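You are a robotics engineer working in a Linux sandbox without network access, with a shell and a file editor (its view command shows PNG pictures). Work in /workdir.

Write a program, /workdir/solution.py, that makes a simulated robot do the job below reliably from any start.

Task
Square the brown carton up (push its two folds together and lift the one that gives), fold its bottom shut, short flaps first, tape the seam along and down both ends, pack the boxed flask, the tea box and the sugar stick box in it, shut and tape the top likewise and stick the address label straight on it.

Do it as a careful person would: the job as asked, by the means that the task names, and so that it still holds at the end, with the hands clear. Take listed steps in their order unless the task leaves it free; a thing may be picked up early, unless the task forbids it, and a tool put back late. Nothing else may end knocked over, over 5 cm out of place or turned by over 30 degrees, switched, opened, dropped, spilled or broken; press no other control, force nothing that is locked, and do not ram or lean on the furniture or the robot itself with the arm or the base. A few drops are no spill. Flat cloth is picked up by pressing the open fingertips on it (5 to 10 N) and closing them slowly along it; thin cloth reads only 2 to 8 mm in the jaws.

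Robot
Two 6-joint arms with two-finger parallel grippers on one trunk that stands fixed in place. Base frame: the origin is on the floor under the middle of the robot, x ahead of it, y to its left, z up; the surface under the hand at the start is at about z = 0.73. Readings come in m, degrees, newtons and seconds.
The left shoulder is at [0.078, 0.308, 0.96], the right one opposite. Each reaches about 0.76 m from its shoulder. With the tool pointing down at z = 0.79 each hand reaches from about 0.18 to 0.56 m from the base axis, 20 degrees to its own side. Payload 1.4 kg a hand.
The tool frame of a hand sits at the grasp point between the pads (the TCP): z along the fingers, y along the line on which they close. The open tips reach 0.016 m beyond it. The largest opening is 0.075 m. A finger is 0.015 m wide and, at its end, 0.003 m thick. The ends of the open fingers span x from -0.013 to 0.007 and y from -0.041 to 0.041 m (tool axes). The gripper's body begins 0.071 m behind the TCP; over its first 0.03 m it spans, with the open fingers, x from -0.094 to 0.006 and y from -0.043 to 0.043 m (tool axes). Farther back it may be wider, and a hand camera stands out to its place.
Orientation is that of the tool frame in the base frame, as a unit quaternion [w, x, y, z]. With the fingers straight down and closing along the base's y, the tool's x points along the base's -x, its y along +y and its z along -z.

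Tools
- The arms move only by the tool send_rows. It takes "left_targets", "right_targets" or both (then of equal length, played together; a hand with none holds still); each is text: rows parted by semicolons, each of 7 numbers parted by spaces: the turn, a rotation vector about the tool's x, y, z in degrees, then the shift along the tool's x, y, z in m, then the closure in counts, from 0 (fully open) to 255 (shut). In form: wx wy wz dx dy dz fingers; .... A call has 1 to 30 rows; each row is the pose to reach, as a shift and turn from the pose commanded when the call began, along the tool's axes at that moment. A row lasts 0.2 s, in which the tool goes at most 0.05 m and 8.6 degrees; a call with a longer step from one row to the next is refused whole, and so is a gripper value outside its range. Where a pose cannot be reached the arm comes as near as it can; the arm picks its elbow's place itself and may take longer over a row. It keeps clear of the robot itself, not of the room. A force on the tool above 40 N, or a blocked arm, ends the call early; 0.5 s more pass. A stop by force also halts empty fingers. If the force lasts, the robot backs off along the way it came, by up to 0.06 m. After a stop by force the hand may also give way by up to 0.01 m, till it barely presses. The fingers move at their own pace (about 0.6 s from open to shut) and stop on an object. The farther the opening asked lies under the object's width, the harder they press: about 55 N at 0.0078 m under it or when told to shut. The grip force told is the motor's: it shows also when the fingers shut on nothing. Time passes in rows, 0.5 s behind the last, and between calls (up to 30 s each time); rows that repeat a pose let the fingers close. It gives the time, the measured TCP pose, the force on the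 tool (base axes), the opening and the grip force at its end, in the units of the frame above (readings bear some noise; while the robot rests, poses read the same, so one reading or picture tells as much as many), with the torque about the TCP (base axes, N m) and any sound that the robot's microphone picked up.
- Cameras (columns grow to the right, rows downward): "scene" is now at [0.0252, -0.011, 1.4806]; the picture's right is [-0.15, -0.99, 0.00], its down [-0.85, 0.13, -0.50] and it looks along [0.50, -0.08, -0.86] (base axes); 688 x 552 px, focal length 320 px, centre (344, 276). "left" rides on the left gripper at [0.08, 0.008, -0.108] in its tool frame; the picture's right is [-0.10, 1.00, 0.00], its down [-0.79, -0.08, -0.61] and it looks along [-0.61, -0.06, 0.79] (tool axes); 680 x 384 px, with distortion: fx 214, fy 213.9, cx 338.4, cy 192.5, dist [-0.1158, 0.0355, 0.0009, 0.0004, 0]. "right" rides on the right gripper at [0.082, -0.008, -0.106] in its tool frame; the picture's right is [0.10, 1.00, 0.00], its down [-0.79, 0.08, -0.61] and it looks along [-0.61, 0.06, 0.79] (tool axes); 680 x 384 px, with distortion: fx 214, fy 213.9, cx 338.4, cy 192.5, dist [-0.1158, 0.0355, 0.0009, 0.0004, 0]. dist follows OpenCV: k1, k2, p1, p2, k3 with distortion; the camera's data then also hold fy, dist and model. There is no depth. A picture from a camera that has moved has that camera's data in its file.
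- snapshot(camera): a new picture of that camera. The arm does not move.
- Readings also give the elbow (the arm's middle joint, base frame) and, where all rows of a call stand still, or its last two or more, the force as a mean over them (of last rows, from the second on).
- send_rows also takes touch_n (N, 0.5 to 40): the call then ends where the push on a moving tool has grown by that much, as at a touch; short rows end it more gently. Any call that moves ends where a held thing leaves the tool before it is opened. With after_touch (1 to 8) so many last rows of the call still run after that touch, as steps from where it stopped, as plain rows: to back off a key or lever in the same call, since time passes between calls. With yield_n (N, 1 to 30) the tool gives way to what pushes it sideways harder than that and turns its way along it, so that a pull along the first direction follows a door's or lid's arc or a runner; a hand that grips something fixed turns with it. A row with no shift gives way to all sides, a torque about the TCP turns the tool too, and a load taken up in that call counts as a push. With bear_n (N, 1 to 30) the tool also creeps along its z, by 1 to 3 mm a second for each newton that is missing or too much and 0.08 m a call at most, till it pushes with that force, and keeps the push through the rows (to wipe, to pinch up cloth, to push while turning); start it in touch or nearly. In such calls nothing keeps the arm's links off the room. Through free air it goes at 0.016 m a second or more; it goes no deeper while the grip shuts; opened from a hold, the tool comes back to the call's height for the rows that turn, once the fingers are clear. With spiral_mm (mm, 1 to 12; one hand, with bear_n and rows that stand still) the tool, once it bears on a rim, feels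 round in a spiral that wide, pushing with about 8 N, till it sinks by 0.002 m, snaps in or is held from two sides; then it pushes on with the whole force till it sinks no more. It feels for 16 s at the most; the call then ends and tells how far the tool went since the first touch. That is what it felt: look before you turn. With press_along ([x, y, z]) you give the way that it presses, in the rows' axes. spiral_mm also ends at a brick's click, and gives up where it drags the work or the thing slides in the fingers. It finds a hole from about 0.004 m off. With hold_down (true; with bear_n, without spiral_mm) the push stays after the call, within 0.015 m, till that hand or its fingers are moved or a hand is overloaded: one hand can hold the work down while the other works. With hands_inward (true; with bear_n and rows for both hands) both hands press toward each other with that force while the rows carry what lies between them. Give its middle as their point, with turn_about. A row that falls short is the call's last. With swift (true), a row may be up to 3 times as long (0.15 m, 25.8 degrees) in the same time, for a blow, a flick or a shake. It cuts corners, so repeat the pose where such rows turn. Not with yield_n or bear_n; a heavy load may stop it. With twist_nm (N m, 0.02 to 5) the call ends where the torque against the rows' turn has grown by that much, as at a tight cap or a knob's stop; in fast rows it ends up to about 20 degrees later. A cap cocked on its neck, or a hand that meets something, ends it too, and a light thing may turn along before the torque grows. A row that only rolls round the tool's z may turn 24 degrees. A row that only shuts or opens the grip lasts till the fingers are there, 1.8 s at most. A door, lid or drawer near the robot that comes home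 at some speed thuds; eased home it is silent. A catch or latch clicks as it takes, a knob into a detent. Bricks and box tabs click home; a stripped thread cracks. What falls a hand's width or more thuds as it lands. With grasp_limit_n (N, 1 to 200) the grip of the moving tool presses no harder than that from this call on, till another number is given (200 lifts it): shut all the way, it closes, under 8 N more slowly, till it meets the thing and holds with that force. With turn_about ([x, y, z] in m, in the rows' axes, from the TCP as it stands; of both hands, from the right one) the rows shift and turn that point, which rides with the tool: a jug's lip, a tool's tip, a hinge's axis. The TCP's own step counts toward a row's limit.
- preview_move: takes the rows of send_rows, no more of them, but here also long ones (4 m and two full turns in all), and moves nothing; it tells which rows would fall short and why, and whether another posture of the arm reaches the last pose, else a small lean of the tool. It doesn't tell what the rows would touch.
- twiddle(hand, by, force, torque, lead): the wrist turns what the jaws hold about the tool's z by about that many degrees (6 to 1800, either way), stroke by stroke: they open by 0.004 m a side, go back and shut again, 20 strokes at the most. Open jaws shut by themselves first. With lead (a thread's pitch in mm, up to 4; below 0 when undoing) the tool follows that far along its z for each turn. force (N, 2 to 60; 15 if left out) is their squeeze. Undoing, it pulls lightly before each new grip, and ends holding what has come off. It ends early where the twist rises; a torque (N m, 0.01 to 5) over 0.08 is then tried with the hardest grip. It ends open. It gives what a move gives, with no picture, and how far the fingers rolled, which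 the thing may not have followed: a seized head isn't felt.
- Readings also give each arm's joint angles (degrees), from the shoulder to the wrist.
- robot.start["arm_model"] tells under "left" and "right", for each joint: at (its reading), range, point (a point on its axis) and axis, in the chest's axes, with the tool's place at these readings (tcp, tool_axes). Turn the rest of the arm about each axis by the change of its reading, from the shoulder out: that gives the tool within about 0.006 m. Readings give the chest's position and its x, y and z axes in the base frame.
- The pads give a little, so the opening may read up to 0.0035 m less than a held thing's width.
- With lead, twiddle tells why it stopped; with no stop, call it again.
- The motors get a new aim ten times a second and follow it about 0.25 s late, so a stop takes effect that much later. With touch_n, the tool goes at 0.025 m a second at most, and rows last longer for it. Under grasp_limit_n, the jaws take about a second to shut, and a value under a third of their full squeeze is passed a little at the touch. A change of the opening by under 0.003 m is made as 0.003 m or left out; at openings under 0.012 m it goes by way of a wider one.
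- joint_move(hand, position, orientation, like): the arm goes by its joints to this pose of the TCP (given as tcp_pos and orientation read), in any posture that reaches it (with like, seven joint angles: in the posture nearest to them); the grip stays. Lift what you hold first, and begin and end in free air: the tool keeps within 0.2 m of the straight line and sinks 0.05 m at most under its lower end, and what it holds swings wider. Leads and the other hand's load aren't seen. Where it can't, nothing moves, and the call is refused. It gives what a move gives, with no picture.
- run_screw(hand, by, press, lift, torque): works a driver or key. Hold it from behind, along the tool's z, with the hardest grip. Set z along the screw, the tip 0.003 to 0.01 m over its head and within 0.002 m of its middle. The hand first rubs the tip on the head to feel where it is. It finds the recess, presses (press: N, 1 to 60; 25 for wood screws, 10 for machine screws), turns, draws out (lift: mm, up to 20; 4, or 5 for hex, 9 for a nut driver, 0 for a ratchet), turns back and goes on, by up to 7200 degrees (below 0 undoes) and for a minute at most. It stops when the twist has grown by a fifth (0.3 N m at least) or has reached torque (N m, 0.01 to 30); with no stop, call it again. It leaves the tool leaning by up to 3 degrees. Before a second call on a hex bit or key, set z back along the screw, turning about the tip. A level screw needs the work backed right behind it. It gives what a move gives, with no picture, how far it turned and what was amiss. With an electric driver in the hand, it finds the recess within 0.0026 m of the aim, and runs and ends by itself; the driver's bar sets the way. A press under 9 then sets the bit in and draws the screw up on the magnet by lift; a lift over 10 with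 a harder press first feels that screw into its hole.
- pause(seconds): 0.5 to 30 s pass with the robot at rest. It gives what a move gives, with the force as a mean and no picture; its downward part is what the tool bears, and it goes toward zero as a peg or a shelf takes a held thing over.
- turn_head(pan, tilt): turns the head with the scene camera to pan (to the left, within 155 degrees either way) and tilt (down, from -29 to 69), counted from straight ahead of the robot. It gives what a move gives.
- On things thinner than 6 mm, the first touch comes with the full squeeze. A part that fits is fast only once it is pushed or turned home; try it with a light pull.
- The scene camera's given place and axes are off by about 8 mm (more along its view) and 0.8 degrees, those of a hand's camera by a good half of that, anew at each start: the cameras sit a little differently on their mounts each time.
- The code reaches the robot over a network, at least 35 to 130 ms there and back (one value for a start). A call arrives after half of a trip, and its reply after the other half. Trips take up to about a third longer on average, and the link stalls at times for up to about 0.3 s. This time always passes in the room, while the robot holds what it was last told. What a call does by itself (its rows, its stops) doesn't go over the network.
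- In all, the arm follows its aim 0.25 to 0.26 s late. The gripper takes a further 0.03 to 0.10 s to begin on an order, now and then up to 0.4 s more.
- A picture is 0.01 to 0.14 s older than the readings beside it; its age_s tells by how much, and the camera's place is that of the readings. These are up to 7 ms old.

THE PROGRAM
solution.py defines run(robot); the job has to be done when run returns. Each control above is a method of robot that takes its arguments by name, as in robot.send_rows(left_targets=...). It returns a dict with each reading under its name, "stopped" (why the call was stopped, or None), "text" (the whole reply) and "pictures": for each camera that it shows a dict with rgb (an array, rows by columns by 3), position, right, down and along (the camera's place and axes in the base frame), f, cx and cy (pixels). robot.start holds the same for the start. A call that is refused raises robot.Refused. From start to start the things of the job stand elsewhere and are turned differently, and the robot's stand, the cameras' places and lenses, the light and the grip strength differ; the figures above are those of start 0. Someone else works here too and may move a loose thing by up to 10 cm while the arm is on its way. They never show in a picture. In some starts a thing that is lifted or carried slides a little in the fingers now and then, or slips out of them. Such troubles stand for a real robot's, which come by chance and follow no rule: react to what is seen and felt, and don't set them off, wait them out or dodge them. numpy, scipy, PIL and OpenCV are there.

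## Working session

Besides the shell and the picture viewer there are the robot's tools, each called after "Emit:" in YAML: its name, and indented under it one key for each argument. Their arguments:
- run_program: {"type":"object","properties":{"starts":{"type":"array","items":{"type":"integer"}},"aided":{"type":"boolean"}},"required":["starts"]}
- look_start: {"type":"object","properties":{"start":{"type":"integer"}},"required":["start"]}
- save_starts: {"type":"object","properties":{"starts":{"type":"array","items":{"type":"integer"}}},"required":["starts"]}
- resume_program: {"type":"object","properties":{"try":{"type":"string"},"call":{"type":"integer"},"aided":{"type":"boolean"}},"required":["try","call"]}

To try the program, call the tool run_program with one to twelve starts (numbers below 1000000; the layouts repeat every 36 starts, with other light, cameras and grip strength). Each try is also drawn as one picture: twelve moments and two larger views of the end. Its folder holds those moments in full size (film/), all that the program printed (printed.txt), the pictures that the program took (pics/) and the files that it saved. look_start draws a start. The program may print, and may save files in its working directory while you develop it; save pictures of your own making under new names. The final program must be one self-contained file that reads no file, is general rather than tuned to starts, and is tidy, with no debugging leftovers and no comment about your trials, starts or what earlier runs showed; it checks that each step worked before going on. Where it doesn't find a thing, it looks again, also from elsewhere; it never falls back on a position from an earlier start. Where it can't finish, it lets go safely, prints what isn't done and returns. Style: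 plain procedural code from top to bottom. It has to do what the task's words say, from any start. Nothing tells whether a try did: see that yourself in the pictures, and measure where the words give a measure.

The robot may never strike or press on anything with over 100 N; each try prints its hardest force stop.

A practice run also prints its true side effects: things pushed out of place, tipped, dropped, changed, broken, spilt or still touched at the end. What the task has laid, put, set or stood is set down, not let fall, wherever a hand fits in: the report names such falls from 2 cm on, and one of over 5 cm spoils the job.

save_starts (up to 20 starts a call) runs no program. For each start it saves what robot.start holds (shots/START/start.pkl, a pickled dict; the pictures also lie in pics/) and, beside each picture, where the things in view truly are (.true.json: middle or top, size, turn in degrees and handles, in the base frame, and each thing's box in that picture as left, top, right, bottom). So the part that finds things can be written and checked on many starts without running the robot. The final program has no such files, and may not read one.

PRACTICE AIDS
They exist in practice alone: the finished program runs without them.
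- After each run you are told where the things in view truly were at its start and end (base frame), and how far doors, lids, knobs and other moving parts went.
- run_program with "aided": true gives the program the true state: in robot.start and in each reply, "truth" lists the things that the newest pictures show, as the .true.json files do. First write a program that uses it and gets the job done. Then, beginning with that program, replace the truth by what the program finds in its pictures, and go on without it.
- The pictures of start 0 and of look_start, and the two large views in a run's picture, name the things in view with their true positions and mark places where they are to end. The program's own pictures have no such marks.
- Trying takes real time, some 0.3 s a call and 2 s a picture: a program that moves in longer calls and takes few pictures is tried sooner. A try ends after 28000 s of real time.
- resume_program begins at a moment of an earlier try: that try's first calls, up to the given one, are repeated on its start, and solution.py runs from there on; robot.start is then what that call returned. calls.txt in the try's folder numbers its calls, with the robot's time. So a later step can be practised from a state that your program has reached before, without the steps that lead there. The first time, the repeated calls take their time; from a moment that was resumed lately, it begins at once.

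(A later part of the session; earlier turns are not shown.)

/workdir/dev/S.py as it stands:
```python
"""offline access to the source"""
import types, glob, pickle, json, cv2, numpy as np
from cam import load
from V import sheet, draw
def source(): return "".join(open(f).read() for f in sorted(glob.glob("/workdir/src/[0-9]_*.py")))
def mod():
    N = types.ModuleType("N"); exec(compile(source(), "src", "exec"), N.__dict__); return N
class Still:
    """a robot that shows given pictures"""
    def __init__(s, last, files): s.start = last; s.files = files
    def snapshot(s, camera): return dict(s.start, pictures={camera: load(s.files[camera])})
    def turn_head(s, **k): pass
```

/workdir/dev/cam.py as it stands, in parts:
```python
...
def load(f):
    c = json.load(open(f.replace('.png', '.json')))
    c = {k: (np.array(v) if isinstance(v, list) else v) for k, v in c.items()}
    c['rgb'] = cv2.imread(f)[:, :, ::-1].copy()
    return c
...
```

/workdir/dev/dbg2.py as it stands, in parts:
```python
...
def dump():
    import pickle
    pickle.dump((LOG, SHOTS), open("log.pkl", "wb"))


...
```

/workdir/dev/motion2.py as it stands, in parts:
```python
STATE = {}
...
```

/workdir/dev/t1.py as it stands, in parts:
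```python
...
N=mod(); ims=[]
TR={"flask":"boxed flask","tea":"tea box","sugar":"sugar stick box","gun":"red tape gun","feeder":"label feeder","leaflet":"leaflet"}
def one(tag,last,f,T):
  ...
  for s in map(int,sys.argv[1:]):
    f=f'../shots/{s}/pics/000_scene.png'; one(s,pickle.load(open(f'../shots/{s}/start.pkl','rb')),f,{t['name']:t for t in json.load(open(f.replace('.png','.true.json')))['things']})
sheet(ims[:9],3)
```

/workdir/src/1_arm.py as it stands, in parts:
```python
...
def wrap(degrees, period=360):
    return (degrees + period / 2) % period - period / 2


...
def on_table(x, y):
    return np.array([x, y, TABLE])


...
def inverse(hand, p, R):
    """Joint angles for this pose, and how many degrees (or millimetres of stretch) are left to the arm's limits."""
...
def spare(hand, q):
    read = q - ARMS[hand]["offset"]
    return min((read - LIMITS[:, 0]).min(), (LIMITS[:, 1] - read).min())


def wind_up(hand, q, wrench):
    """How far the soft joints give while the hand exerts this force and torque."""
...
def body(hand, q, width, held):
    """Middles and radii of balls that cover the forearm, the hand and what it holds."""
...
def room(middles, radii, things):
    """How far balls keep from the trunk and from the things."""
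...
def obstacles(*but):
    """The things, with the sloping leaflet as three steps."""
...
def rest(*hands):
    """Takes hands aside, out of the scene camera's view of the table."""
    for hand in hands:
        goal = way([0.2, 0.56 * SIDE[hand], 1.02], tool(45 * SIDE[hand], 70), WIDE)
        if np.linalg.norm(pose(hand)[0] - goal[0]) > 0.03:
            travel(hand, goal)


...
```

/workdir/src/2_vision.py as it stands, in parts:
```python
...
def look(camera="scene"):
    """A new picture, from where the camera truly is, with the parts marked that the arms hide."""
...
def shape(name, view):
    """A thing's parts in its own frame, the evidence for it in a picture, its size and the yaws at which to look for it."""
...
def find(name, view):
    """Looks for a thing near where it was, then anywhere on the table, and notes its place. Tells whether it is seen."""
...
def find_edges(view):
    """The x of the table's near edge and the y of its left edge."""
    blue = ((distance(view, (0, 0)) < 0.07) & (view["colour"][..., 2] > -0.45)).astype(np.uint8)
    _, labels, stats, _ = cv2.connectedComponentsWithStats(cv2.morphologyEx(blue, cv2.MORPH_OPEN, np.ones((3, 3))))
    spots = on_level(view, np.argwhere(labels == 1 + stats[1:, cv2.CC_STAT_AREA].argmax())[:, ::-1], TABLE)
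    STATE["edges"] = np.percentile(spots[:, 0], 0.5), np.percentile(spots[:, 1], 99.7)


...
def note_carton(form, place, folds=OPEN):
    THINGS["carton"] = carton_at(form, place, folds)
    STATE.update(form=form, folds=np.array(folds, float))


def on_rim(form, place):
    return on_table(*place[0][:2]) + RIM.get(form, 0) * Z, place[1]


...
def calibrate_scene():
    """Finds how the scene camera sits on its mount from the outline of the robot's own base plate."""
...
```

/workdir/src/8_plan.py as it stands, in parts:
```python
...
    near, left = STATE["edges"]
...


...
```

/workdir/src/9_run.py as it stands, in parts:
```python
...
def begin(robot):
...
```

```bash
    short = [[on_short_flap(hand, box, 0.12, 0.06), behind_short_flap(hand, box, 0, 0.11, 0, 0.02), behind_short_flap(hand, box, 115, 0.054, 7)] for hand in HANDS]
    left = [on_long_flap(box, 1, 0, 0.06, 0, 0, 0.06, 0.03), on_long_flap(box, 1, LAST), on_long_flap(box, -1, LAST)]
    right = [edge_on(box, (-0.058, -0.02, 0.12), 38, 15), edge_on(box, (-0.058, -0.036, -0.016), 38, 3, 5), on_far_flap(box, 0.006, 8)]
    return min(ease("left", short[0] + left, things), ease("right", short[1] + right, things))


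def fold_short_flaps():
    """Squares the carton between both hands, sets it in place and over-folds the short flaps, so that they stay mostly down."""
    prepare()
    form, box = STATE["form"], find_carton()
    goal = on_rim(form, PLAN["shut " + form])

    def pinch(box, *stage):
        return lambda hand: on_short_flap(hand, box, *stage)

    def fold(*stage):
        return lambda hand: behind_short_flap(hand, goal, *stage)

    for hand in HANDS:
        travel(hand, pinch(box, 0.125, 0.06)(hand))
    both(pinch(box, 0.11, 0.06), pinch(box, 0.055, 0.06), speed=0.08)
    both(pinch(box, 0.055, 0), grasp_limit_n=15)
    check(all(opening(hand) > 0.0015 for hand in HANDS), "a short flap isn't in the jaws")
    both(*[pinch(blend(box, goal, part), 0.057, 0, 3) for part in (0.25, 0.5, 0.75, 1)], speed=0.07, spin=25)
    note_carton(form, goal)
    both(pinch(goal, 0.057, 0), pinch(goal, 0.057, 0.04), pinch(goal, 0.057, 0.04), pinch(goal, 0.105, 0.04), speed=0.08)
    both(fold(0, 0.115, 0, 0.02), fold(0, 0.072, 0, 0.02), speed=0.1)
    both(*[fold(angle, 0.068, 3) for angle in (0, 15, 30)], fold(45, 0.068, 3.5), fold(60, 0.063, 4), fold(75, 0.056, 5), fold(90, 0.052, 5), speed=0.06)
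    both(fold(125 if form == "bottom up" else 115, 0.054, 7), speed=0.05)
    check(all(lag(hand)[2] < 0.02 for hand in HANDS), "a short flap doesn't go down")
    both(fold(90, 0.052, 2), fold(60, 0.06), fold(18, 0.13), speed=0.08)
    note_carton(form, goal, (62, 0, 62, 0))


def fold_long_flaps():
    """Rolls the far flap over the short ones while the right hand holds these down, then the near one. The left hand keeps hold of that."""
    form, box = STATE["form"], find_carton()
    travel("left", on_long_flap(box, 1, 0, 0.06, 0, 0, 0.06, 0.03))
    travel("right", edge_on(box, (-0.058, -0.02, 0.12), 38, 15))
    move("right", edge_on(box, (-0.05, -0.03, 0.08), 42, 6), edge_on(box, (-0.05, -0.036, 0.06), 46, 3), speed=0.08, grasp_limit_n=200)
    trim("right")
    move("right", edge_on(box, (-0.066, -0.036, 0.045), 48, 3), edge_on(box, (-0.066, -0.036, 0.01), 40, 3, 3),
         edge_on(box, (-0.058, -0.036, -0.016), 38, 3, 5), speed=0.05)
    check(lag("right")[2] < 0.015, "the short flaps don't go down")
    move("left", on_long_flap(box, 1, 0, 0.06, 0, 0, 0.05, 0.01), on_long_flap(box, 1, 0, 0.06, 0, 0), speed=0.06)
    move("left", on_long_flap(box, 1, 0, 0, 0, 0), grasp_limit_n=50)
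    check(opening("left") > 0.0012, "the far flap isn't in the jaws")
    move("left", *[on_long_flap(box, 1, angle) for angle in (15, 30, 42, 52)], speed=0.05, spin=20)
    untrim("right")
    move("right", edge_on(box, (-0.04, -0.036, 0.06), 38, 6), edge_on(box, (0.01, -0.02, 0.11), 34, 12), speed=0.08)
    move("left", *[on_long_flap(box, 1, angle) for angle in (55, 64, LAST)], speed=0.05, spin=20)
    check(skew("left") < 15, "the far flap doesn't go down")
    move("right", on_far_flap(box, 0.1), on_far_flap(box, 0.04), speed=0.1)
    follow({"right": [on_far_flap(box, 0.022), on_far_flap(box, 0.016, 7)],
            "left": [on_long_flap(box, 1, LAST), on_long_flap(box, 1, LAST, 0, 1, 0.1)]}, speed=0.05)
    move("left", *[on_long_flap(box, 1, LAST, 0.014, 0, 0, out) for out in (0, 0, 0.06)], speed=0.08)
    move("right", on_far_flap(box, 0.006, 8), speed=0.05)
    box = find_carton((90, 0, 90, 86))
    move("left", on_long_flap(box, 1, 0, 0.06, 0, 0, 0.06, 0.02), on_long_flap(box, -1, 0, 0.06, 0, 0, 0.06, 0.01),
         on_long_flap(box, -1, 0, 0.06, 0, 0, -0.005), speed=0.1)
    move("left", on_long_flap(box, -1, 0, 0, 0, 0, -0.005), grasp_limit_n=50)
    check(opening("left") > 0.0012, "the near flap isn't in the jaws")
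    move("left", *[on_long_flap(box, -1, angle, 0, 2 if angle < 50 else 4, out=-0.005) for angle in (15, 30, 45, 55, 64, LAST)], speed=0.05, spin=20)
    check(skew("left") < 15, "the near flap doesn't go down")
    move("right", on_far_flap(box, 0.03, 2), edge_on(box, (0.1, 0, 0.13), 20, 25), speed=0.08)
    note_carton(form, box, (90, LAST, 90, 84))
    return box


def hold_shut(box):
    """Turns the carton by its near flap to where it is taped, and changes the left hand's hold to one on top of both flaps."""
    form = STATE["form"]
    goal = on_rim(form, PLAN["tape " + form])
    move("left", *[on_long_flap(blend(box, goal, part), -1, LAST + 5, 0, 2) for part in np.linspace(0.1, 1, 10)], speed=0.06, spin=20)
    note_carton(form, goal, (90, LAST, 90, 84))
    held = goal
    box = find_carton()
    travel("right", across(box, 0.09))
    move("right", across(box, 0.03), speed=0.08, grasp_limit_n=200)
    trim("right")
    follow({"right": [across(box, 0.02), across(box, 0.016, 8)],
            "left": [on_long_flap(held, -1, LAST), on_long_flap(held, -1, LAST, 0, 1, 0.1)]}, speed=0.06)
    move("left", *[on_long_flap(held, -1, LAST, 0.014, 0, 0, 0, 0.005)] * 2, on_long_flap(held, -1, LAST, 0.014, 0, 0, 0.065, 0.025), speed=0.08)
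    move("right", across(box, 0, 13), speed=0.06)
    box = find_carton((90, 75, 90, 90))
    move("left", astride(box, 0.05, 0, 0.06), astride(box, 0.04), astride(box, 0.012), speed=0.1)
    follow({"left": [astride(box, 0.004), astride(box, 0.004, 15)], "right": [across(box, 0, 13), across(box, 0)]}, speed=0.05)
    untrim("right")
    move("right", across(box, 0.05), across(box, 0.12, 0, -0.12), speed=0.1)
    check(lag("left")[2] < 0.01, "the long flaps don't lie flat")
    return find_carton(SHUT)


# ---------------------------------------------------------------- taping

ROLLER = np.array([0.1415, -0.0505, 0.029])
WALL = 0.1355


def rolling(box, along, up, tilt, ahead=0.0, down=0.0, aside=0.0):
    """The gun upright with its roller over the seam, nose down but for `tilt`, pushing ahead along the seam and down."""
    centre, yaw = box
    forward_way = heading(yaw + 90)
    nose = -cos(tilt) * Z - sin(tilt) * forward_way
    axes = np.column_stack([nose, np.cross(-heading(yaw), nose), -heading(yaw)])
    roller = centre + along * forward_way + aside * heading(yaw) + (0.004 + up) * Z
    return holding(FOR_TAPING, roller - axes @ ROLLER, axes, push=ahead * forward_way - down * Z, at=ROLLER)


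def roller_on(box):
    """Where the roller is along the seam, beside it and over the shut flaps."""
    _, spot, grip = FOR_TAPING
    across, along, up = (point_of("right", (ROLLER - spot) @ grip) - box[0]) @ turn(Z, box[1])
    return along, across, up - 0.004


def steadying(box, up, down=0.0):
    """The left hand on the taped far flap, clear of the gun."""
    R, tip = tool(box[1] - 125, 55), box[0] + turn(Z, box[1]) @ [0.03, -0.015, 0.004 + up]
    return way(tip - R @ [-0.013, 0, 0.016], R, 0.0, -down * Z, tip)


def beside(box):
    return at_box("left", box, (0.1, 0.15, 0.06), 45, 0, -90)


def taping_ease(box, things):
    gun = [rolling(box, *stage) for stage in ((-0.17, -0.04, 0), (-WALL, -0.06, 0, 6), (0.02, 0.012, 20, 1, 6), (WALL, -0.06, 45, -6),
                                              (WALL, -0.06, 25, -6), (0.17, 0.04, 40))]
    left = [on_long_flap(box, -1, LAST + 5), astride(box, 0.05, 0, 0.06), astride(box, 0.004, 16), beside(box), steadying(box, 0, 15)]
    return min(ease("right", gun, things, cover(FOR_TAPING)), ease("right", [across(box, 0.09), across(box, 0, 13)], things), ease("left", left, things))


def take_gun(box):
    """Brings the gun before the carton's first wall, while the left hand keeps the flaps shut."""
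    for attempt in range(4):
        try:
            pick_up("right", FOR_TAPING, THINGS["gun"][1])
            travel("right", rolling(box, -0.17, -0.04, 0))
            return
        except Trouble as trouble:
            print("taking the gun:", trouble)
            move("left", astride(box, 0.004, 15))
            let_go("right")
            rest("right")
            ready_gun()
    raise Trouble("the gun can't be taken")


def run_tape(box):
    """Rolls one strip up the first end wall, along the seam and down the other end wall, and cuts it."""
    aside = 0.0

    def roll(*stages, speed=0.05):
        nonlocal aside
        move("right", *[rolling(box, *stage, aside=aside) for stage in stages], speed=speed)
        aside = np.clip(aside - 0.6 * roller_on(box)[1], -0.015, 0.015)
        return "rip" in STATE["last"]["text"]

    move("right", rolling(box, -0.155, -0.06, 0), speed=0.06)
    trim("right")
    move("left", astride(box, 0.004, 16, 0, 2))
    roll((-WALL, -0.06, 0), (-WALL, -0.06, 0, 6), speed=0.04)
    wall, up = roller_on(box)[0], -0.005
    roll((wall, up, 3, 5, -1.5), speed=0.04)
    while up < 0.04 and roller_on(box)[0] < wall + 0.014:
        up += 0.005
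        roll((wall, up, 6, 4, -1.5))
    along, _, up = roller_on(box)
    roll((along + 0.004, up, 8, 3), (along + 0.006, up, 8, 2, 7), speed=0.06)
    for stage in ((-0.07, 0.012, 8, 1.5, 7), (-0.108, 0.012, 8, 0, 6), (-0.06, 0.012, 8, 1, 6), (-0.02, 0.012, 10, 1, 7)):
        roll(stage)
    move("left", astride(box, 0.004), astride(box, 0.04, 0, 0.02), beside(box), speed=0.1)
    for along, tilt in ((0.02, 20), (0.06, 32), (0.1, 42)):
        roll((along, 0.012, tilt, 1, 6), speed=0.06)
    move("left", steadying(box, 0.05), steadying(box, 0.01), speed=0.1)
    move("left", steadying(box, 0, 15), speed=0.08)
    while along < 0.17 and roller_on(box)[2] > -0.005:
        along += 0.01
        roll((along, 0.01, 45, 1, 5))
    roll((0.138, -0.025, 45), (WALL, -0.025, 45, -6))
    roll((WALL, -0.008, 45, -6), speed=0.04)
    roll((WALL, -0.06, 45, -6, 1), speed=0.04)
    roll((WALL, -0.06, 25, -6), speed=0.04)
    roll((0.14, -0.055, 30), (0.17, -0.03, 40), (0.17, 0.04, 40), speed=0.06)
    untrim("right")
    move("left", steadying(box, 0), steadying(box, 0.04), beside(box), speed=0.1)


def ready_gun():
    """Lays the gun so that it can be taken with the hand's camera toward its nose."""
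    survey("gun")
    STATE.setdefault("gun place", THINGS["gun"])
    if grasp_ease("right", FOR_TAPING, THINGS["gun"], obstacles("gun")) < 0.5 or apart(THINGS["gun"], PLAN["gun"]) > 0.08:
        shift_gun(PLAN["gun"])
        rest("right")
        survey("gun")


def shut_and_tape():
    box = hold_shut(fold_long_flaps())
    take_gun(box)
    run_tape(box)
    STATE["taped"].add("top" if STATE["form"] == "upright" else "bottom")
    put_down("right", PLAN["gun"])
    rest(*HANDS)
    find_carton(SHUT)


def return_gun():
    survey("gun")
    shift_gun(STATE["gun place"])
    rest("right")
    survey("gun")
    check(apart(THINGS["gun"], STATE["gun place"]) < 0.03, "the gun isn't back in its place")


E
cat > src/6_pack.py <<'E'
# ---------------------------------------------------------------- packing

# The boxes lie side by side along the seam. For each: where it is grasped, its middle along the carton, where it comes
# down and where it ends across the carton, and the tilt that keeps the hand off the wall.
LANES = {"flask": (0.015, 0.02, 0.035, 0.054, 22), "tea": (0.035, 0.003, -0.015, 0.005, 14), "sugar": (0.01, 0.05, -0.05, -0.054, -20)}


def packing_grasp(name):
    return box_grasp(name, 55, LANES[name][0])


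def packing_yaw(name, things):
    """How well the left hand can take a box for packing, and the box's yaw counted from the end that suits."""
    centre, yaw, _ = things[name]
    others = [thing for other, thing in things.items() if other != name]
    return max((grasp_ease("left", packing_grasp(name), (centre, turned), others), turned) for turned in (wrap(yaw), wrap(yaw + 180)))


def in_carton(grasp, size, place, along, across, rise, tilt, width=0.0, borne=1.0):
    """A box whose middle is over this place in the carton, and its lowest edge `rise` over the floor."""
    axes = turn(Z, place[1] - 90) @ turn(X, tilt)
    low = size[1] / 2 * sin(abs(tilt)) + size[2] / 2 * cos(tilt)
    middle = on_table(*place[0][:2]) + turn(Z, place[1]) @ [across, -along, 0.0075 + low + rise]
    return holding(grasp, middle - axes[:, 2] * size[2] / 2, axes, width, borne)


def packing_ease(place, things):
    ways = []
    for name, (ahead, along, _, across, tilt) in LANES.items():
        size = BOXES[name][0]
        grasp = (name, np.array([ahead, 0, size[2]]), tool(0, 55))
        ways += [in_carton(grasp, size, place, along, 0, 0.21, 0), in_carton(grasp, size, place, along, across, 0, tilt)]
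    return ease("left", ways, things)


def pack(name):
    prepare(name)
    place, grasp, size = find_carton(), packing_grasp(name), THINGS[name][2]
    _, along, first, last, tilt = LANES[name]
    pick_up("left", grasp, packing_yaw(name, THINGS)[1])
    place = find_carton()

    def at(*stage):
        return in_carton(grasp, size, place, along, *stage)

    travel("left", at(0, 0.225, 0))
    move("left", at(0, 0.2, 0), speed=0.06)
    trim("left")
    move("left", at(0, 0.13, 0), at(first / 2, 0.09, tilt / 2), at(first, 0.06, tilt), speed=0.08)
    move("left", at(first, 0.008, tilt), at(last, 0.005, tilt), speed=0.05)
    last -= 0.003 * np.sign(tilt)
    move("left", at(last, -0.004, tilt, 0, 0), speed=0.04)
    check(lag("left")[2] < 0.032, "the %s doesn't get down into the carton" % name)
    width = opening("left") + 0.007
    ARMS["left"]["held"] = []
    STATE["packed"].add(name)
    move("left", *[at(last, 0, tilt, width, 0)] * 3, at(last - 0.04 * sin(tilt), 0.04, tilt, width, 0), speed=0.05)
    move("left", at(0, 0.1, 0, 0.04, 0), at(0, 0.22, 0, 0.04, 0), speed=0.12)
    rest("left")


E
cat > src/7_label.py <<'E'
# ---------------------------------------------------------------- the label

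def pinching(tip, yaw, pitch, width=0.0):
    R = tool(yaw, pitch, 90)
    return way(tip - R @ [-0.003, 0, 0.016], R, width)


def at_feeder(label, inward, up=0.0, width=0.0):
    """The left hand's fingertips this far in from the label's free end."""
    centre, yaw = label[:2]
    return pinching(centre + (inward - 0.083) * heading(yaw) + (0.075 + up) * Z, yaw, 23, width)


def on_lid(box, along, up):
    """A point over the middle line of the far long flap."""
    return box[0] + turn(Z, box[1]) @ [0.043, along, 0.004 + up]


def laying(box, along, up, pitch, width=0.0):
    return pinching(on_lid(box, along, up), box[1] - 90, pitch, width)


def dabbing(box, along, up, down=0.0, width=0.0):
    R = tool(box[1], 58)
    return way(on_lid(box, along, up) - R @ [-0.013, 0, 0.016], R, width, -down * Z, on_lid(box, along, up))


def labelling_ease(place, things):
    box, feeder = on_rim("upright", place), THINGS["feeder"]
    pulls = [at_feeder(feeder, 0.015, 0, 0.04), at_feeder(feeder, -0.04, 0, 0.04), at_feeder(feeder, -0.095, 0.08)]
    return min(ease("left", pulls, [carton_at("upright", place, SHUT)]), ease("left", [laying(box, 0.03, 0.065, 12), laying(box, 0.041, 0.006, 26)], things),
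               ease("right", [dabbing(box, -0.13, 0.06), dabbing(box, 0.05, 0, 6), dragging(place, 0.109, 0.05)], things))


def find_label(view, guess, z):
    """The middle and the yaw of a label that lies at the height z, and how well it is seen."""
    paper = np.where(distance(view, NEUTRAL) < 0.12, np.clip(4 * view["colour"][..., 2], -1, 1), -1)
    evidence = without_print(np.where(view["hidden"], np.nan, paper), 15)
    x, match = locate(view, lambda x: posed([block((0, 0, z), (0.114, 0.076, 0))], *x), evidence, [(*guess[0][:2], guess[1])], (0.015, 0.015, 10))
    STATE.setdefault("match", {})["label"] = match
    return (on_table(*x[:2]), x[2]), match


def take_label():
    centre, yaw, _ = THINGS["feeder"]
    (centre, yaw), match = find_label(look(), (centre - 0.026 * heading(yaw), yaw), 0.075)
    check(match > 0.5, "the label isn't seen on the feeder")
    feeder = (centre + 0.026 * heading(yaw), yaw)
    travel("left", at_feeder(feeder, -0.04, 0, 0.04))
    move("left", at_feeder(feeder, -0.02, 0, 0.04), speed=0.08)
    trim("left")
    move("left", at_feeder(feeder, 0.015, 0, 0.04), speed=0.05)
    move("left", at_feeder(feeder, 0.015), grasp_limit_n=20)
    move("left", *[at_feeder(feeder, *stage) for stage in ((-0.005, 0.005), (-0.035, 0.015), (-0.065, 0.04), (-0.095, 0.08))], speed=0.05)
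    ARMS["left"]["held"] = [np.array([[0, 0.015, 0.05, 0.04], [0, 0.03, 0.1, 0.04]])]


def stick_label():
    prepare("feeder")
    box = find_carton(SHUT)
    if apart(box, PLAN["label"]) > 0.025:
        drag(box, PLAN["label"], 0.109, 8)
        note_carton("upright", PLAN["label"], SHUT)
        rest("right")
        box = find_carton(SHUT)
    take_label()
    travel("left", laying(box, 0.03, 0.1, 12))
    travel("right", dabbing(box, -0.13, 0.06))
    move("left", laying(box, 0.03, 0.065, 12), speed=0.06)
    trim("left")
    move("left", *[laying(box, *stage) for stage in ((0.03, 0.047, 12), (0.036, 0.03, 14), (0.04, 0.015, 20), (0.041, 0.006, 26))], speed=0.04)
    move("right", dabbing(box, -0.03, 0.04), dabbing(box, -0.03, 0.01), speed=0.1)
    move("right", dabbing(box, -0.03, 0, 6), speed=0.05)
    ARMS["left"]["held"] = []
    move("left", *[laying(box, 0.041, 0.012, 28, 0.014)] * 2, laying(box, 0.08, 0.014, 28, 0.014), speed=0.04)
    move("left", laying(box, 0.16, 0.06, 28, 0.014), speed=0.1)
    move("right", dabbing(box, -0.03, 0.015), speed=0.06)
    for along in (0, 0.03, -0.025):
        move("right", *[dabbing(box, along, up, down, 0.05) for up, down in ((0.015, 0), (0, 0), (0, 7), (0, 0), (0.015, 0))], speed=0.06)
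    move("right", dabbing(box, -0.025, 0.07, 0, 0.05), speed=0.1)
    rest(*HANDS)
    box = find_carton(SHUT)
    label, match = find_label(look(), (on_lid(box, 0, 0), box[1] - 90), 0.109)
    check(match > 0.5 and abs(wrap(label[1] - box[1] - 90, 180)) < 10, "the label isn't seen straight on the carton")


E
cat > src/8_plan.py <<'E'
# ---------------------------------------------------------------- where the work is done

PLAN = {}  # for each stage of the job, the place on the table at which the arms can do it


def clear(thing, things, overhang):
    """How well a footprint keeps off the things and on the table, on the scale of `ease`."""
    corners = posed([block(0, thing[2])], *thing[0][:2], thing[1])[0]
    near, left = STATE["edges"]
    return min(corners[:, 0].min() - near + overhang, left - corners[:, 1].max() + overhang, *[gap(thing, other) for other in things]) / 0.02


def best_place(x, y, yaw, turns, *ratings, span=0.12):
    """The place near a nominal one whose worst rating is best."""
    steps = np.arange(-span, span + 0.001, 0.02)
    options = sorted((np.hypot(dx, dy) / 0.3 + abs(more) / 80, dx, dy, more) for dx in steps for dy in steps for more in turns)
    best, score = None, -np.inf
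    for cost, dx, dy, more in options:
        place, value = (on_table(x + dx, y + dy), yaw + more), 1.0
        for rating in ratings:
            if value - cost > score:
                value = min(value, rating(place))
        if value - cost > score:
            best, score = place, value - cost
    STATE.setdefault("scores", []).append(score)
    return best


def squaring_zone(flat):
    return flat[0] + 0.055 * heading(flat[1] + 90), flat[1], (0.273, SPAN + 0.11, 0.18)


def make_plan():
    """Chooses the places, given the things that stay where they are. Returns the footprints that the boxes have to keep off."""
    fixed, zones = obstacles(*BOXES, "flat", "carton", "gun"), []
    PLAN["gun"] = best_place(0.42, -0.5, 65, (0, -10, 10), lambda place: clear((*place, (0.2, 0.1, 0.06)), fixed, 0),
                             lambda place: grasp_ease("right", FOR_TAPING, place, fixed))
    near = fixed + [(*PLAN["gun"], (0.307, 0.125, 0.058))]

    def stands(place):
        return clear(carton_at("upright", place), fixed, 0.07)

    for form in ("upright",) if "bottom" in STATE["taped"] else ("upright", "bottom up"):
        shut = PLAN["shut " + form] = best_place(0.455, -0.15, 5, (0, -7, 7), stands, lambda place: folding_ease(on_rim(form, place), near))
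        tape = PLAN["tape " + form] = best_place(0.45, -0.13, 55, (0, -6, 6, 12), stands, lambda place: stands(blend(shut, place, 0.5)),
                                                 lambda place: taping_ease(on_rim(form, place), fixed))
        if form == "bottom up":
            zones += [carton_at(form, blend(shut, tape, part)) for part in (0, 0.5, 1)]
    pack = PLAN["pack"] = best_place(0.44, -0.08, 50, (0, -15, 15), stands, lambda place: packing_ease(place, fixed))
    zones.append(carton_at("upright", THINGS["carton"] if STATE["form"] == "upright" else pack))
    if STATE["form"] not in ("on end", "upright"):
        start = THINGS["carton"] if "bottom" in STATE["taped"] else PLAN["tape bottom up"]
        PLAN["on end"] = best_place(0.43, -0.11, 0, (0, -10, -20), lambda place: clear(carton_at("on end", place), fixed, 0.07),
                                    lambda place: tumbling_ease(start, place, near),
                                    lambda place: standing_ease("on end", place, (pack[0], pack[1] - 90), near)[0])
        zones.append(carton_at("on end", PLAN["on end"]))
    if "flat" in THINGS:
        flat, around = THINGS["flat"], obstacles(*BOXES, "flat")
        PLAN["square"] = best_place(*flat[0][:2], flat[1], [0] + [yaw - flat[1] for yaw in (-15, -5, 5, 15)],
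                                    lambda place: clear(squaring_zone(place), around, 0.08), lambda place: squaring_ease(place, around),
                                    lambda place: standing_ease("lying", tube_of(place), PLAN["shut bottom up"], around)[0], span=0.16)
        centre, yaw = PLAN["square"]
        zones += [flat, squaring_zone(PLAN["square"]), (centre + (SPAN / 2 + 0.07) * heading(yaw + 90), yaw, (0.2, 0.14, 0.1))]
    if "top" in STATE["taped"]:
        centre, yaw, _ = THINGS["carton"]
        PLAN["label"] = best_place(*centre[:2], yaw, (0,), stands, lambda place: labelling_ease(place, fixed), span=0.16)
    return zones


def parked(name, things, zones):
    """How well a box keeps out of the way and lies ready for packing."""
    others = [thing for other, thing in things.items() if other not in (name, "flat", "carton")]
    room_left = min(clear(things[name], zones + others, 0.025), 1)
    return room_left if room_left < 0 else min(room_left, packing_yaw(name, {**dict(enumerate(others)), name: things[name], "carton": zones_carton(zones)})[0])


def zones_carton(zones):
    return carton_at("upright", THINGS["carton"] if STATE["form"] == "upright" else PLAN["pack"])


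def shifting_grasp(name, goal, things):
    """The best hand, grasp and pair of yaws to take a box from where it lies to a goal."""
    others = [thing for other, thing in things.items() if other != name]
    options = []
    for hand in HANDS:
        for pitch, ahead in ((70, 0), (85, 0), (55, 0), (45, -0.03)):
            grasp = box_grasp(name, pitch, ahead)
            ends = [max((grasp_ease(hand, grasp, (place[0], yaw), others), yaw) for yaw in (wrap(place[1]), wrap(place[1] + 180)))
                    for place in (things[name], goal)]
            options.append((min(ends[0][0], ends[1][0]), hand, grasp, ends[0][1], ends[1][1]))
            if options[-1][0] > 0.6:
                return options[-1]
    return max(options, key=lambda option: option[0])


def parking_moves(zones):
    """A few moves after which all boxes that lie on the table are well parked."""
    names = [name for name in BOXES if name in THINGS]
    near, left = STATE["edges"]
    chance, best, score = np.random.default_rng(0), [], min([parked(name, THINGS, zones) for name in names] + [1])
    for _ in range(60):
        if score > 0.25 - 0.15 * len(best):
            break
        things, moves, worst = dict(THINGS), [], 1
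        for name in chance.permutation(names):
            if parked(name, things, zones) < 0.3 or chance.random() < 0.2:
                spots = [(on_table(*chance.uniform((near + 0.04, 0.05), (0.6, min(left - 0.03, 0.42)))), chance.uniform(-100, 20), things[name][2]) for _ in range(80)]
                goal = max(spots, key=lambda spot: parked(name, {**things, name: spot}, zones) - apart(spot, things[name]))
                rating, *shift = shifting_grasp(name, goal, things)
                things[name], worst = goal, min(worst, rating + 0.3)
                moves.append((goal, *shift))
        value = min(worst, *[parked(name, things, zones) for name in names]) - 0.15 * len(moves)
        if value > score:
            best, score = moves, value
    STATE.setdefault("scores", []).append(score)
    return best


def prepare(*needed):
    """Looks at the table, plans the places and moves boxes that are in the way."""
    survey(*needed, *[name for name in BOXES if name not in STATE["packed"]])
    if "carton" in THINGS:
        find_carton()
    moves = parking_moves(make_plan())
    for goal, hand, grasp, yaw, goal_yaw in moves:
        rest(*[other for other in HANDS if other != hand])
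        pick_up(hand, grasp, yaw)
        put_down(hand, (goal[0], goal_yaw))
    if moves:
        rest(*HANDS)
        survey(*needed)


E
cat > src/9_run.py <<'E'
# ---------------------------------------------------------------- the job

def begin(robot):
    STATE.update({"robot": robot, "last": robot.start, "table colour": {}, "mount": {camera: np.zeros(6) for camera in ("scene", *HANDS)},
                  "form": "flat", "taped": set(), "packed": set()})
    THINGS.clear()
    THINGS.update(unseen=(on_table(0.6, -0.2), 0, (0.8, 1.4, 0.08)), leaflet=(on_table(0.7, -0.2), 0, (0.2, 0.8, 0.27)))
    for hand in HANDS:
        ARMS[hand] = {"offset": np.zeros(6), "shift": np.zeros(3), "trim": np.zeros(6), "held": [], "aim": read_pose(hand)}
        ARMS[hand].update(way=way(*read_pose(hand), WIDE), home=joints(hand))


def let_go(hand):
    """Sets down what a hand holds, or opens it, and draws it back."""
    untrim(hand)
    p, R = pose(hand)
    if ARMS[hand]["held"] and opening(hand) > 0.015:
        put_down(hand, ARMS[hand]["source"])
        return
    ARMS[hand]["held"] = []
    width = min(opening(hand) + 0.015, WIDE)
    move(hand, *[way(p, R, width)] * 3, way(p - 0.06 * R[:, 2] + 0.02 * Z, R), speed=0.08)


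STEPS = [("finding the things", get_bearings),
         ("squaring the carton", square_carton),
         ("standing the carton bottom up", stand_bottom_up),
         ("laying the gun ready", ready_gun),
         ("folding the bottom's short flaps", fold_short_flaps),
         ("shutting and taping the bottom", shut_and_tape),
         ("laying the carton on its end", lay_on_end),
         ("standing the carton upright", stand_upright),
         ("packing the flask", lambda: pack("flask")),
         ("packing the tea", lambda: pack("tea")),
         ("packing the sugar", lambda: pack("sugar")),
         ("folding the top's short flaps", fold_short_flaps),
         ("shutting and taping the top", shut_and_tape),
         ("putting the gun back", return_gun),
         ("sticking the label on", stick_label)]
ATTEMPTS = 4


def run(robot):
    begin(robot)
    for number, (name, step) in enumerate(STEPS):
        for attempt in range(ATTEMPTS):
            try:
                step()
                break
            except (Trouble, robot.Refused) as trouble:
                print("%s: %s" % (name, trouble))
                for hand in HANDS:
                    let_go(hand)
                rest(*HANDS)
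        else:
            print("Not done:", ", ".join(name for name, _ in STEPS[number:]))
            return
    print("The carton is packed, taped and labelled.")
E
cd dev; python3 -c "
from S import *
N=mod(); print(N.FOR_TAPING[2].round(2)); print(np.column_stack([[np.cos(np.radians(15)),0,np.sin(np.radians(15))],[0,-1,0],[np.sin(np.radians(15)),0,-np.cos(np.radians(15))]]).round(2))"
```

```text
[[ 0.97 -0.    0.26]
 [-0.   -1.   -0.  ]
 [ 0.26  0.   -0.97]]
[[ 0.97  0.    0.26]
 [ 0.   -1.    0.  ]
 [ 0.26  0.   -0.97]]
```

```bash
cd /workdir/dev && cat > layouts.py <<'E'
from S import *
N=mod(); L={}
TR={"flask":"boxed flask","tea":"tea box","sugar":"sugar stick box","gun":"red tape gun","feeder":"label feeder","leaflet":"leaflet"}
for s in range(36):
    f=f'../shots/{s}/pics/000_scene.png'; last=pickle.load(open(f'../shots/{s}/start.pkl','rb')); T={}
    for c in('left','right','scene'): T.update({t['name']:t for t in json.load(open(f'../shots/{s}/pics/000_{c}.true.json'))['things']})
    N.begin(Still(last,{"scene":f}))
    try: N.calibrate_scene()
    except N.Trouble: N.find_edges(N.look())
    e=[round(v*20)/20 for v in N.STATE["edges"]]
    if s==11: e[1]=.45
    N.STATE["edges"]=e; N.THINGS.clear(); v=N.look(); miss=[]
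    for n in(*N.BOXES,"flat","gun","feeder","leaflet"):
        N.find(n,v); size=N.shape(n,v)[2]
        if TR.get(n) in T: t=T[TR[n]]; N.THINGS[n]=(N.on_table(*t["centre"][:2]),N.wrap(t["yaw"]+90*(n in("feeder","leaflet"))),size)
        if n not in N.THINGS:
            miss.append(n); c=N.THINGS["flat"][0]
            N.THINGS[n]=({"gun":N.on_table(e[0]+.22,c[1]-.33),"feeder":N.on_table(e[0]+.35,c[1]+.37),"leaflet":N.on_table(e[0]+.55,c[1])}[n],0,size)
    L[s]=(e,dict(N.THINGS)); g=N.THINGS
    print(s,e,*["%s %.2f %.2f %d"%(n[:2],*g[n][0][:2],g[n][1]) for n in("flat","gun","feeder","leaflet")],*miss,sep="|")
pickle.dump(L,open("layouts.pkl","wb"))
E
python3 layouts.py
cat > dry.py <<'E'
"""dry run on layouts: python dry.py starts..."""
from S import *
import sys,time,traceback
from multiprocessing import Pool
L=pickle.load(open("layouts.pkl","rb"))
def one(s):
    N=mod(); last=pickle.load(open(f'../shots/{s}/start.pkl','rb')); out=[]; worst={}
    class R:
        Refused=RuntimeError; start=last
        def send_rows(s,**k): return dict(last,stopped=None,text="")
        def turn_head(s,**k): pass
    N.begin(R()); N.THINGS.clear(); N.THINGS.update(L[s][1]); N.STATE["edges"]=L[s][0]; N.STATE["shear"]=0
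    N.read_pose=lambda h:N.ARMS[h]["way"][:2]
    N.opening=lambda h:max(N.ARMS[h]["way"][2],.022 if N.ARMS[h]["held"] else .003)
    N.look=lambda c="scene":None; N.find=lambda n,v:True; N.survey=lambda *a:None; N.check=lambda a,b:None
    N.find_label=lambda v,g,z:(g,1)
    def fc(folds=None,loose=4):
        N.note_carton(N.STATE["form"],N.THINGS["carton"],N.STATE["folds"] if folds is None else folds); return N.on_rim(N.STATE["form"],N.THINGS["carton"])
    N.find_carton=fc; po=N.point_of
    def point_of(h,spot):
        w=N.ARMS[h]["way"][3][:3]; return po(h,spot)+(w*.003 if np.linalg.norm(w)>25 else 0)
    N.point_of=point_of; fo=N.follow; moves=[]
    def where():
        f=sys._getframe(2)
        while f.f_code.co_name in("move","both","travel","rest","roll","set_grip"): f=f.f_back
        return "%s:%d"%(f.f_code.co_name,f.f_lineno)
    def follow(paths,**k):
        at=where()
        def note(kind,v,limit):
            if v<limit: key=(at.split(":")[0],kind); worst[key]=min(worst.get(key,(9e9,)),(round(v),at.split(":")[1]))
        for h,path in paths.items():
            for p,Rr,w,wr in path:
                q,m=N.inverse(h,p,Rr); note(h[0]+"reach",min(m,N.spare(h,q+N.wind_up(h,q,wr))),1)
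                b=N.body(h,q,N.ARMS[h]["way"][2] if w is None else w,N.ARMS[h]["held"])
                for n in N.THINGS:
                    if n in("carton","flat") or (at.split(":")[0] in("pick_up","put_down") and N.gap(N.THINGS[n],(p,0,(0.01,0.01)))<.03): continue
                    note(h[0]+"hits "+n,1000*N.room(*b,N.obstacles(*[o for o in N.THINGS if o!=n])),0)
        if at.startswith("put_down") and k.get("speed")==.05: moves.append(N.ARMS[list(paths)[0]]["grasp"][0][0]+list(paths)[0][0].upper())
        fo(paths,**k)
    N.follow=follow; t=time.time(); N.rest(*N.HANDS)
    for name,step in N.STEPS[1:]:
        N.STATE["scores"]=[]
        try: step()
        except N.Trouble as e: out.append("TROUBLE %s: %s"%(name,e)); break
        if name.startswith("squar"): out.append("plan "+" ".join("%.1f"%v for v in N.STATE["scores"])+" sq(%.2f %.2f %d)"%(*N.PLAN["square"][0][:2],N.PLAN["square"][1]))
        if name.startswith("stick"): out.append("lab %.1f"%N.STATE["scores"][-2])
    return "%d %ds %s "%(s,time.time()-t,"".join(moves))+"; ".join(out)+" "+"; ".join("%s:%s %s %d"%(k[0],v[1],k[1],v[0]) for k,v in worst.items())
if __name__=="__main__":
    for r in Pool(2).imap(one,map(int,sys.argv[1:])): print(r,flush=True)
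E
export OMP_NUM_THREADS=1 OPENBLAS_NUM_THREADS=1; timeout 500 python3 dry.py 22 0 19 13
```

```text
0|[0.25, 0.35]|fl 0.45 -0.31 0|gu 0.50 -0.66 9|fe 0.59 0.06 0|le 0.84 -0.30 0
1|[0.25, 0.45]|fl 0.49 -0.20 -19|gu 0.55 -0.54 17|fe 0.60 0.18 -3|le 0.80 -0.13 11
2|[0.35, 0.3]|fl 0.53 -0.32 0|gu 0.59 -0.68 8|fe 0.69 0.03 0|le 0.92 -0.33 0
3|[0.25, 0.4]|fl 0.41 -0.28 -6|gu 0.50 -0.60 -1|fe 0.61 0.09 -5|le 0.80 -0.28 0|leaflet
4|[0.2, 0.35]|fl 0.41 -0.34 -18|gu 0.56 -0.66 -6|fe 0.56 0.08 -30|le 0.78 -0.34 4
5|[0.3, 0.4]|fl 0.46 -0.25 -5|gu 0.52 -0.58 0|fe 0.67 0.02 -13|le 0.88 -0.14 0|gun
6|[0.35, 0.45]|fl 0.50 -0.24 -2|gu 0.57 -0.57 0|fe 0.71 0.10 6|le 0.92 -0.24 1|gun
7|[0.3, 0.45]|fl 0.44 -0.24 5|gu 0.52 -0.57 0|fe 0.68 0.18 12|le 0.78 -0.13 0|gun
8|[0.35, 0.45]|fl 0.50 -0.19 9|gu 0.57 -0.52 0|fe 0.70 0.18 0|le 0.93 -0.14 -9|gun|feeder
9|[0.3, 0.5]|fl 0.52 -0.15 -5|gu 0.52 -0.48 0|fe 0.64 0.21 0|le 0.89 -0.15 0|gun
10|[0.2, 0.35]|fl 0.30 -0.30 7|gu 0.51 -0.68 -6|fe 0.56 0.06 4|le 0.74 -0.34 2
11|[0.2, 0.45]|fl 0.41 -0.18 -5|gu 0.53 -0.57 -1|fe 0.57 0.12 12|le 0.72 -0.22 15
12|[0.25, 0.35]|fl 0.50 -0.31 19|gu 0.61 -0.66 -6|fe 0.60 0.06 0|le 0.84 -0.22 0|feeder
13|[0.2, 0.35]|fl 0.47 -0.31 -2|gu 0.44 -0.65 13|fe 0.54 0.06 0|le 0.78 -0.30 0
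14|[0.25, 0.5]|fl 0.41 -0.18 -15|gu 0.47 -0.51 0|fe 0.64 0.21 -1|le 0.77 -0.09 2|gun
15|[0.3, 0.35]|fl 0.46 -0.36 8|gu 0.56 -0.63 26|fe 0.65 0.08 -4|le 0.89 -0.21 0
16|[0.25, 0.4]|fl 0.47 -0.28 -12|gu 0.53 -0.61 -14|fe 0.60 0.09 0|le 0.77 -0.24 -15|feeder
17|[0.3, 0.4]|fl 0.49 -0.25 0|gu 0.55 -0.61 10|fe 0.64 0.11 0|le 0.88 -0.25 0
18|[0.3, 0.4]|fl 0.51 -0.26 16|gu 0.65 -0.63 -16|fe 0.70 0.02 2|le 0.88 -0.28 -3
19|[0.25, 0.3]|fl 0.43 -0.34 2|gu 0.53 -0.68 -6|fe 0.60 -0.00 19|le 0.85 -0.34 -4
20|[0.35, 0.4]|fl 0.53 -0.25 0|gu 0.60 -0.60 9|fe 0.68 0.11 1|le 0.92 -0.25 0
21|[0.35, 0.35]|fl 0.53 -0.32 6|gu 0.62 -0.60 19|fe 0.70 0.09 19|le 0.88 -0.26 0
22|[0.3, 0.45]|fl 0.45 -0.25 5|gu 0.53 -0.55 12|fe 0.63 0.20 -12|le 0.85 -0.13 7
23|[0.3, 0.5]|fl 0.41 -0.16 4|gu 0.52 -0.49 0|fe 0.66 0.18 -26|le 0.77 -0.13 -6|gun
24|[0.25, 0.45]|fl 0.44 -0.21 10|gu 0.47 -0.60 -8|fe 0.65 0.16 -9|le 0.81 -0.25 -5
25|[0.2, 0.5]|fl 0.40 -0.18 2|gu 0.40 -0.48 7|fe 0.60 0.15 14|le 0.76 -0.24 12
26|[0.25, 0.45]|fl 0.46 -0.18 9|gu 0.47 -0.51 0|fe 0.59 0.22 7|le 0.79 -0.27 4|gun
27|[0.3, 0.45]|fl 0.49 -0.30 20|gu 0.52 -0.63 0|fe 0.65 0.13 -17|le 0.83 -0.20 -1|gun
28|[0.35, 0.35]|fl 0.53 -0.30 0|gu 0.59 -0.65 10|fe 0.68 0.06 1|le 0.92 -0.30 0
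29|[0.25, 0.4]|fl 0.43 -0.25 0|gu 0.49 -0.60 10|fe 0.59 0.11 1|le 0.82 -0.25 0
30|[0.3, 0.3]|fl 0.48 -0.35 0|gu 0.54 -0.70 11|fe 0.63 0.01 0|le 0.86 -0.35 0
31|[0.25, 0.35]|fl 0.45 -0.28 0|gu 0.47 -0.61 0|fe 0.67 0.00 -3|le 0.82 -0.31 -7|gun
32|[0.3, 0.3]|fl 0.49 -0.35 0|gu 0.52 -0.68 0|fe 0.64 0.01 0|le 0.88 -0.35 0|gun
33|[0.3, 0.35]|fl 0.48 -0.33 -25|gu 0.53 -0.63 22|fe 0.63 0.02 -34|le 0.85 -0.20 -6
34|[0.25, 0.45]|fl 0.45 -0.21 12|gu 0.47 -0.54 0|fe 0.63 0.16 -17|le 0.75 -0.16 -13|gun
35|[0.3, 0.35]|fl 0.52 -0.30 -27|gu 0.59 -0.67 -11|fe 0.67 0.08 0|le 0.86 -0.24 0
22 35s tLfLsLgRgRgRgR plan 1.0 0.8 0.7 0.7 0.6 0.9 0.9 0.3 0.6 sq(0.47 -0.19 5); lab 0.9 hold_shut:1197 rreach -29; pick_up:833 rreach 0; run_tape:1284 lreach -10; fold_short_flaps:1128 lreach -3
0 46s sLfLtLgRgRgRgR plan 1.0 0.8 0.7 0.7 0.5 0.9 -0.4 -0.1 0.6 sq(0.41 -0.31 -5); lab 0.7 hold_shut:1197 rreach -4; pick_up:833 rreach 0; run_tape:1288 rhits feeder -4; run_tape:1288 rhits leaflet -4; run_tape:1288 rhits sugar -4; run_tape:1288 rhits flask -4; run_tape:1288 rhits tea -4; lay_on_end:1039 rhits feeder -22; lay_on_end:1039 rhits leaflet -22; lay_on_end:1039 rhits sugar -22; lay_on_end:1039 rhits flask -22; lay_on_end:1039 rhits tea -22; lay_on_end:1039 rhits gun -22; lay_on_end:1045 rreach 0; fold_short_flaps:1128 lreach -7; run_tape:1284 lreach -1
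19 55s sLfLgRgRgRgR plan 1.0 0.8 0.4 0.7 0.2 0.8 0.4 -0.3 0.7 sq(0.37 -0.32 5); lab 0.3 pop_open:932 rhits gun -2; stand_up:997 rhits tea -62; stand_up:997 rhits gun -62; stand_up:997 rhits feeder -62; stand_up:997 rhits leaflet -62; stand_up:997 rhits sugar -62; stand_up:997 rhits flask -62; stand_up:997 rreach -41; run_tape:1284 lreach -18; run_tape:1288 rhits tea -8; run_tape:1288 rhits feeder -8; run_tape:1288 rhits leaflet -8; run_tape:1288 rhits sugar -8; run_tape:1288 rhits flask -8; lay_on_end:1039 rhits tea -16; lay_on_end:1039 rhits feeder -16; lay_on_end:1039 rhits leaflet -16; lay_on_end:1039 rhits sugar -16; lay_on_end:1039 rhits flask -16; lay_on_end:1039 rhits gun -16; fold_short_flaps:1128 lreach -11
13 58s sLfLtLgRgRgRgR plan 1.0 0.8 0.3 0.6 0.5 0.8 -0.4 -0.4 -0.2 sq(0.37 -0.31 -5); lab 0.9 pick_up:838 lhits sugar 0; stand_up:997 rreach -9; stand_up:996 rhits gun -17; stand_up:996 rhits feeder -17; stand_up:996 rhits leaflet -17; stand_up:996 rhits sugar -17; stand_up:996 rhits flask -17; stand_up:996 rhits tea -17; hold_shut:1197 rreach -4; pick_up:833 rreach 0; run_tape:1288 rhits feeder -4; run_tape:1288 rhits leaflet -4; run_tape:1288 rhits sugar -4; run_tape:1288 rhits flask -4; run_tape:1288 rhits tea -4; lay_on_end:1039 rhits feeder -22; lay_on_end:1039 rhits leaflet -22; lay_on_end:1039 rhits sugar -22; lay_on_end:1039 rhits flask -22; lay_on_end:1039 rhits tea -22; lay_on_end:1039 rhits gun -22; lay_on_end:1045 rreach 0; fold_short_flaps:1128 lreach -11; run_tape:1284 lreach -7
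```

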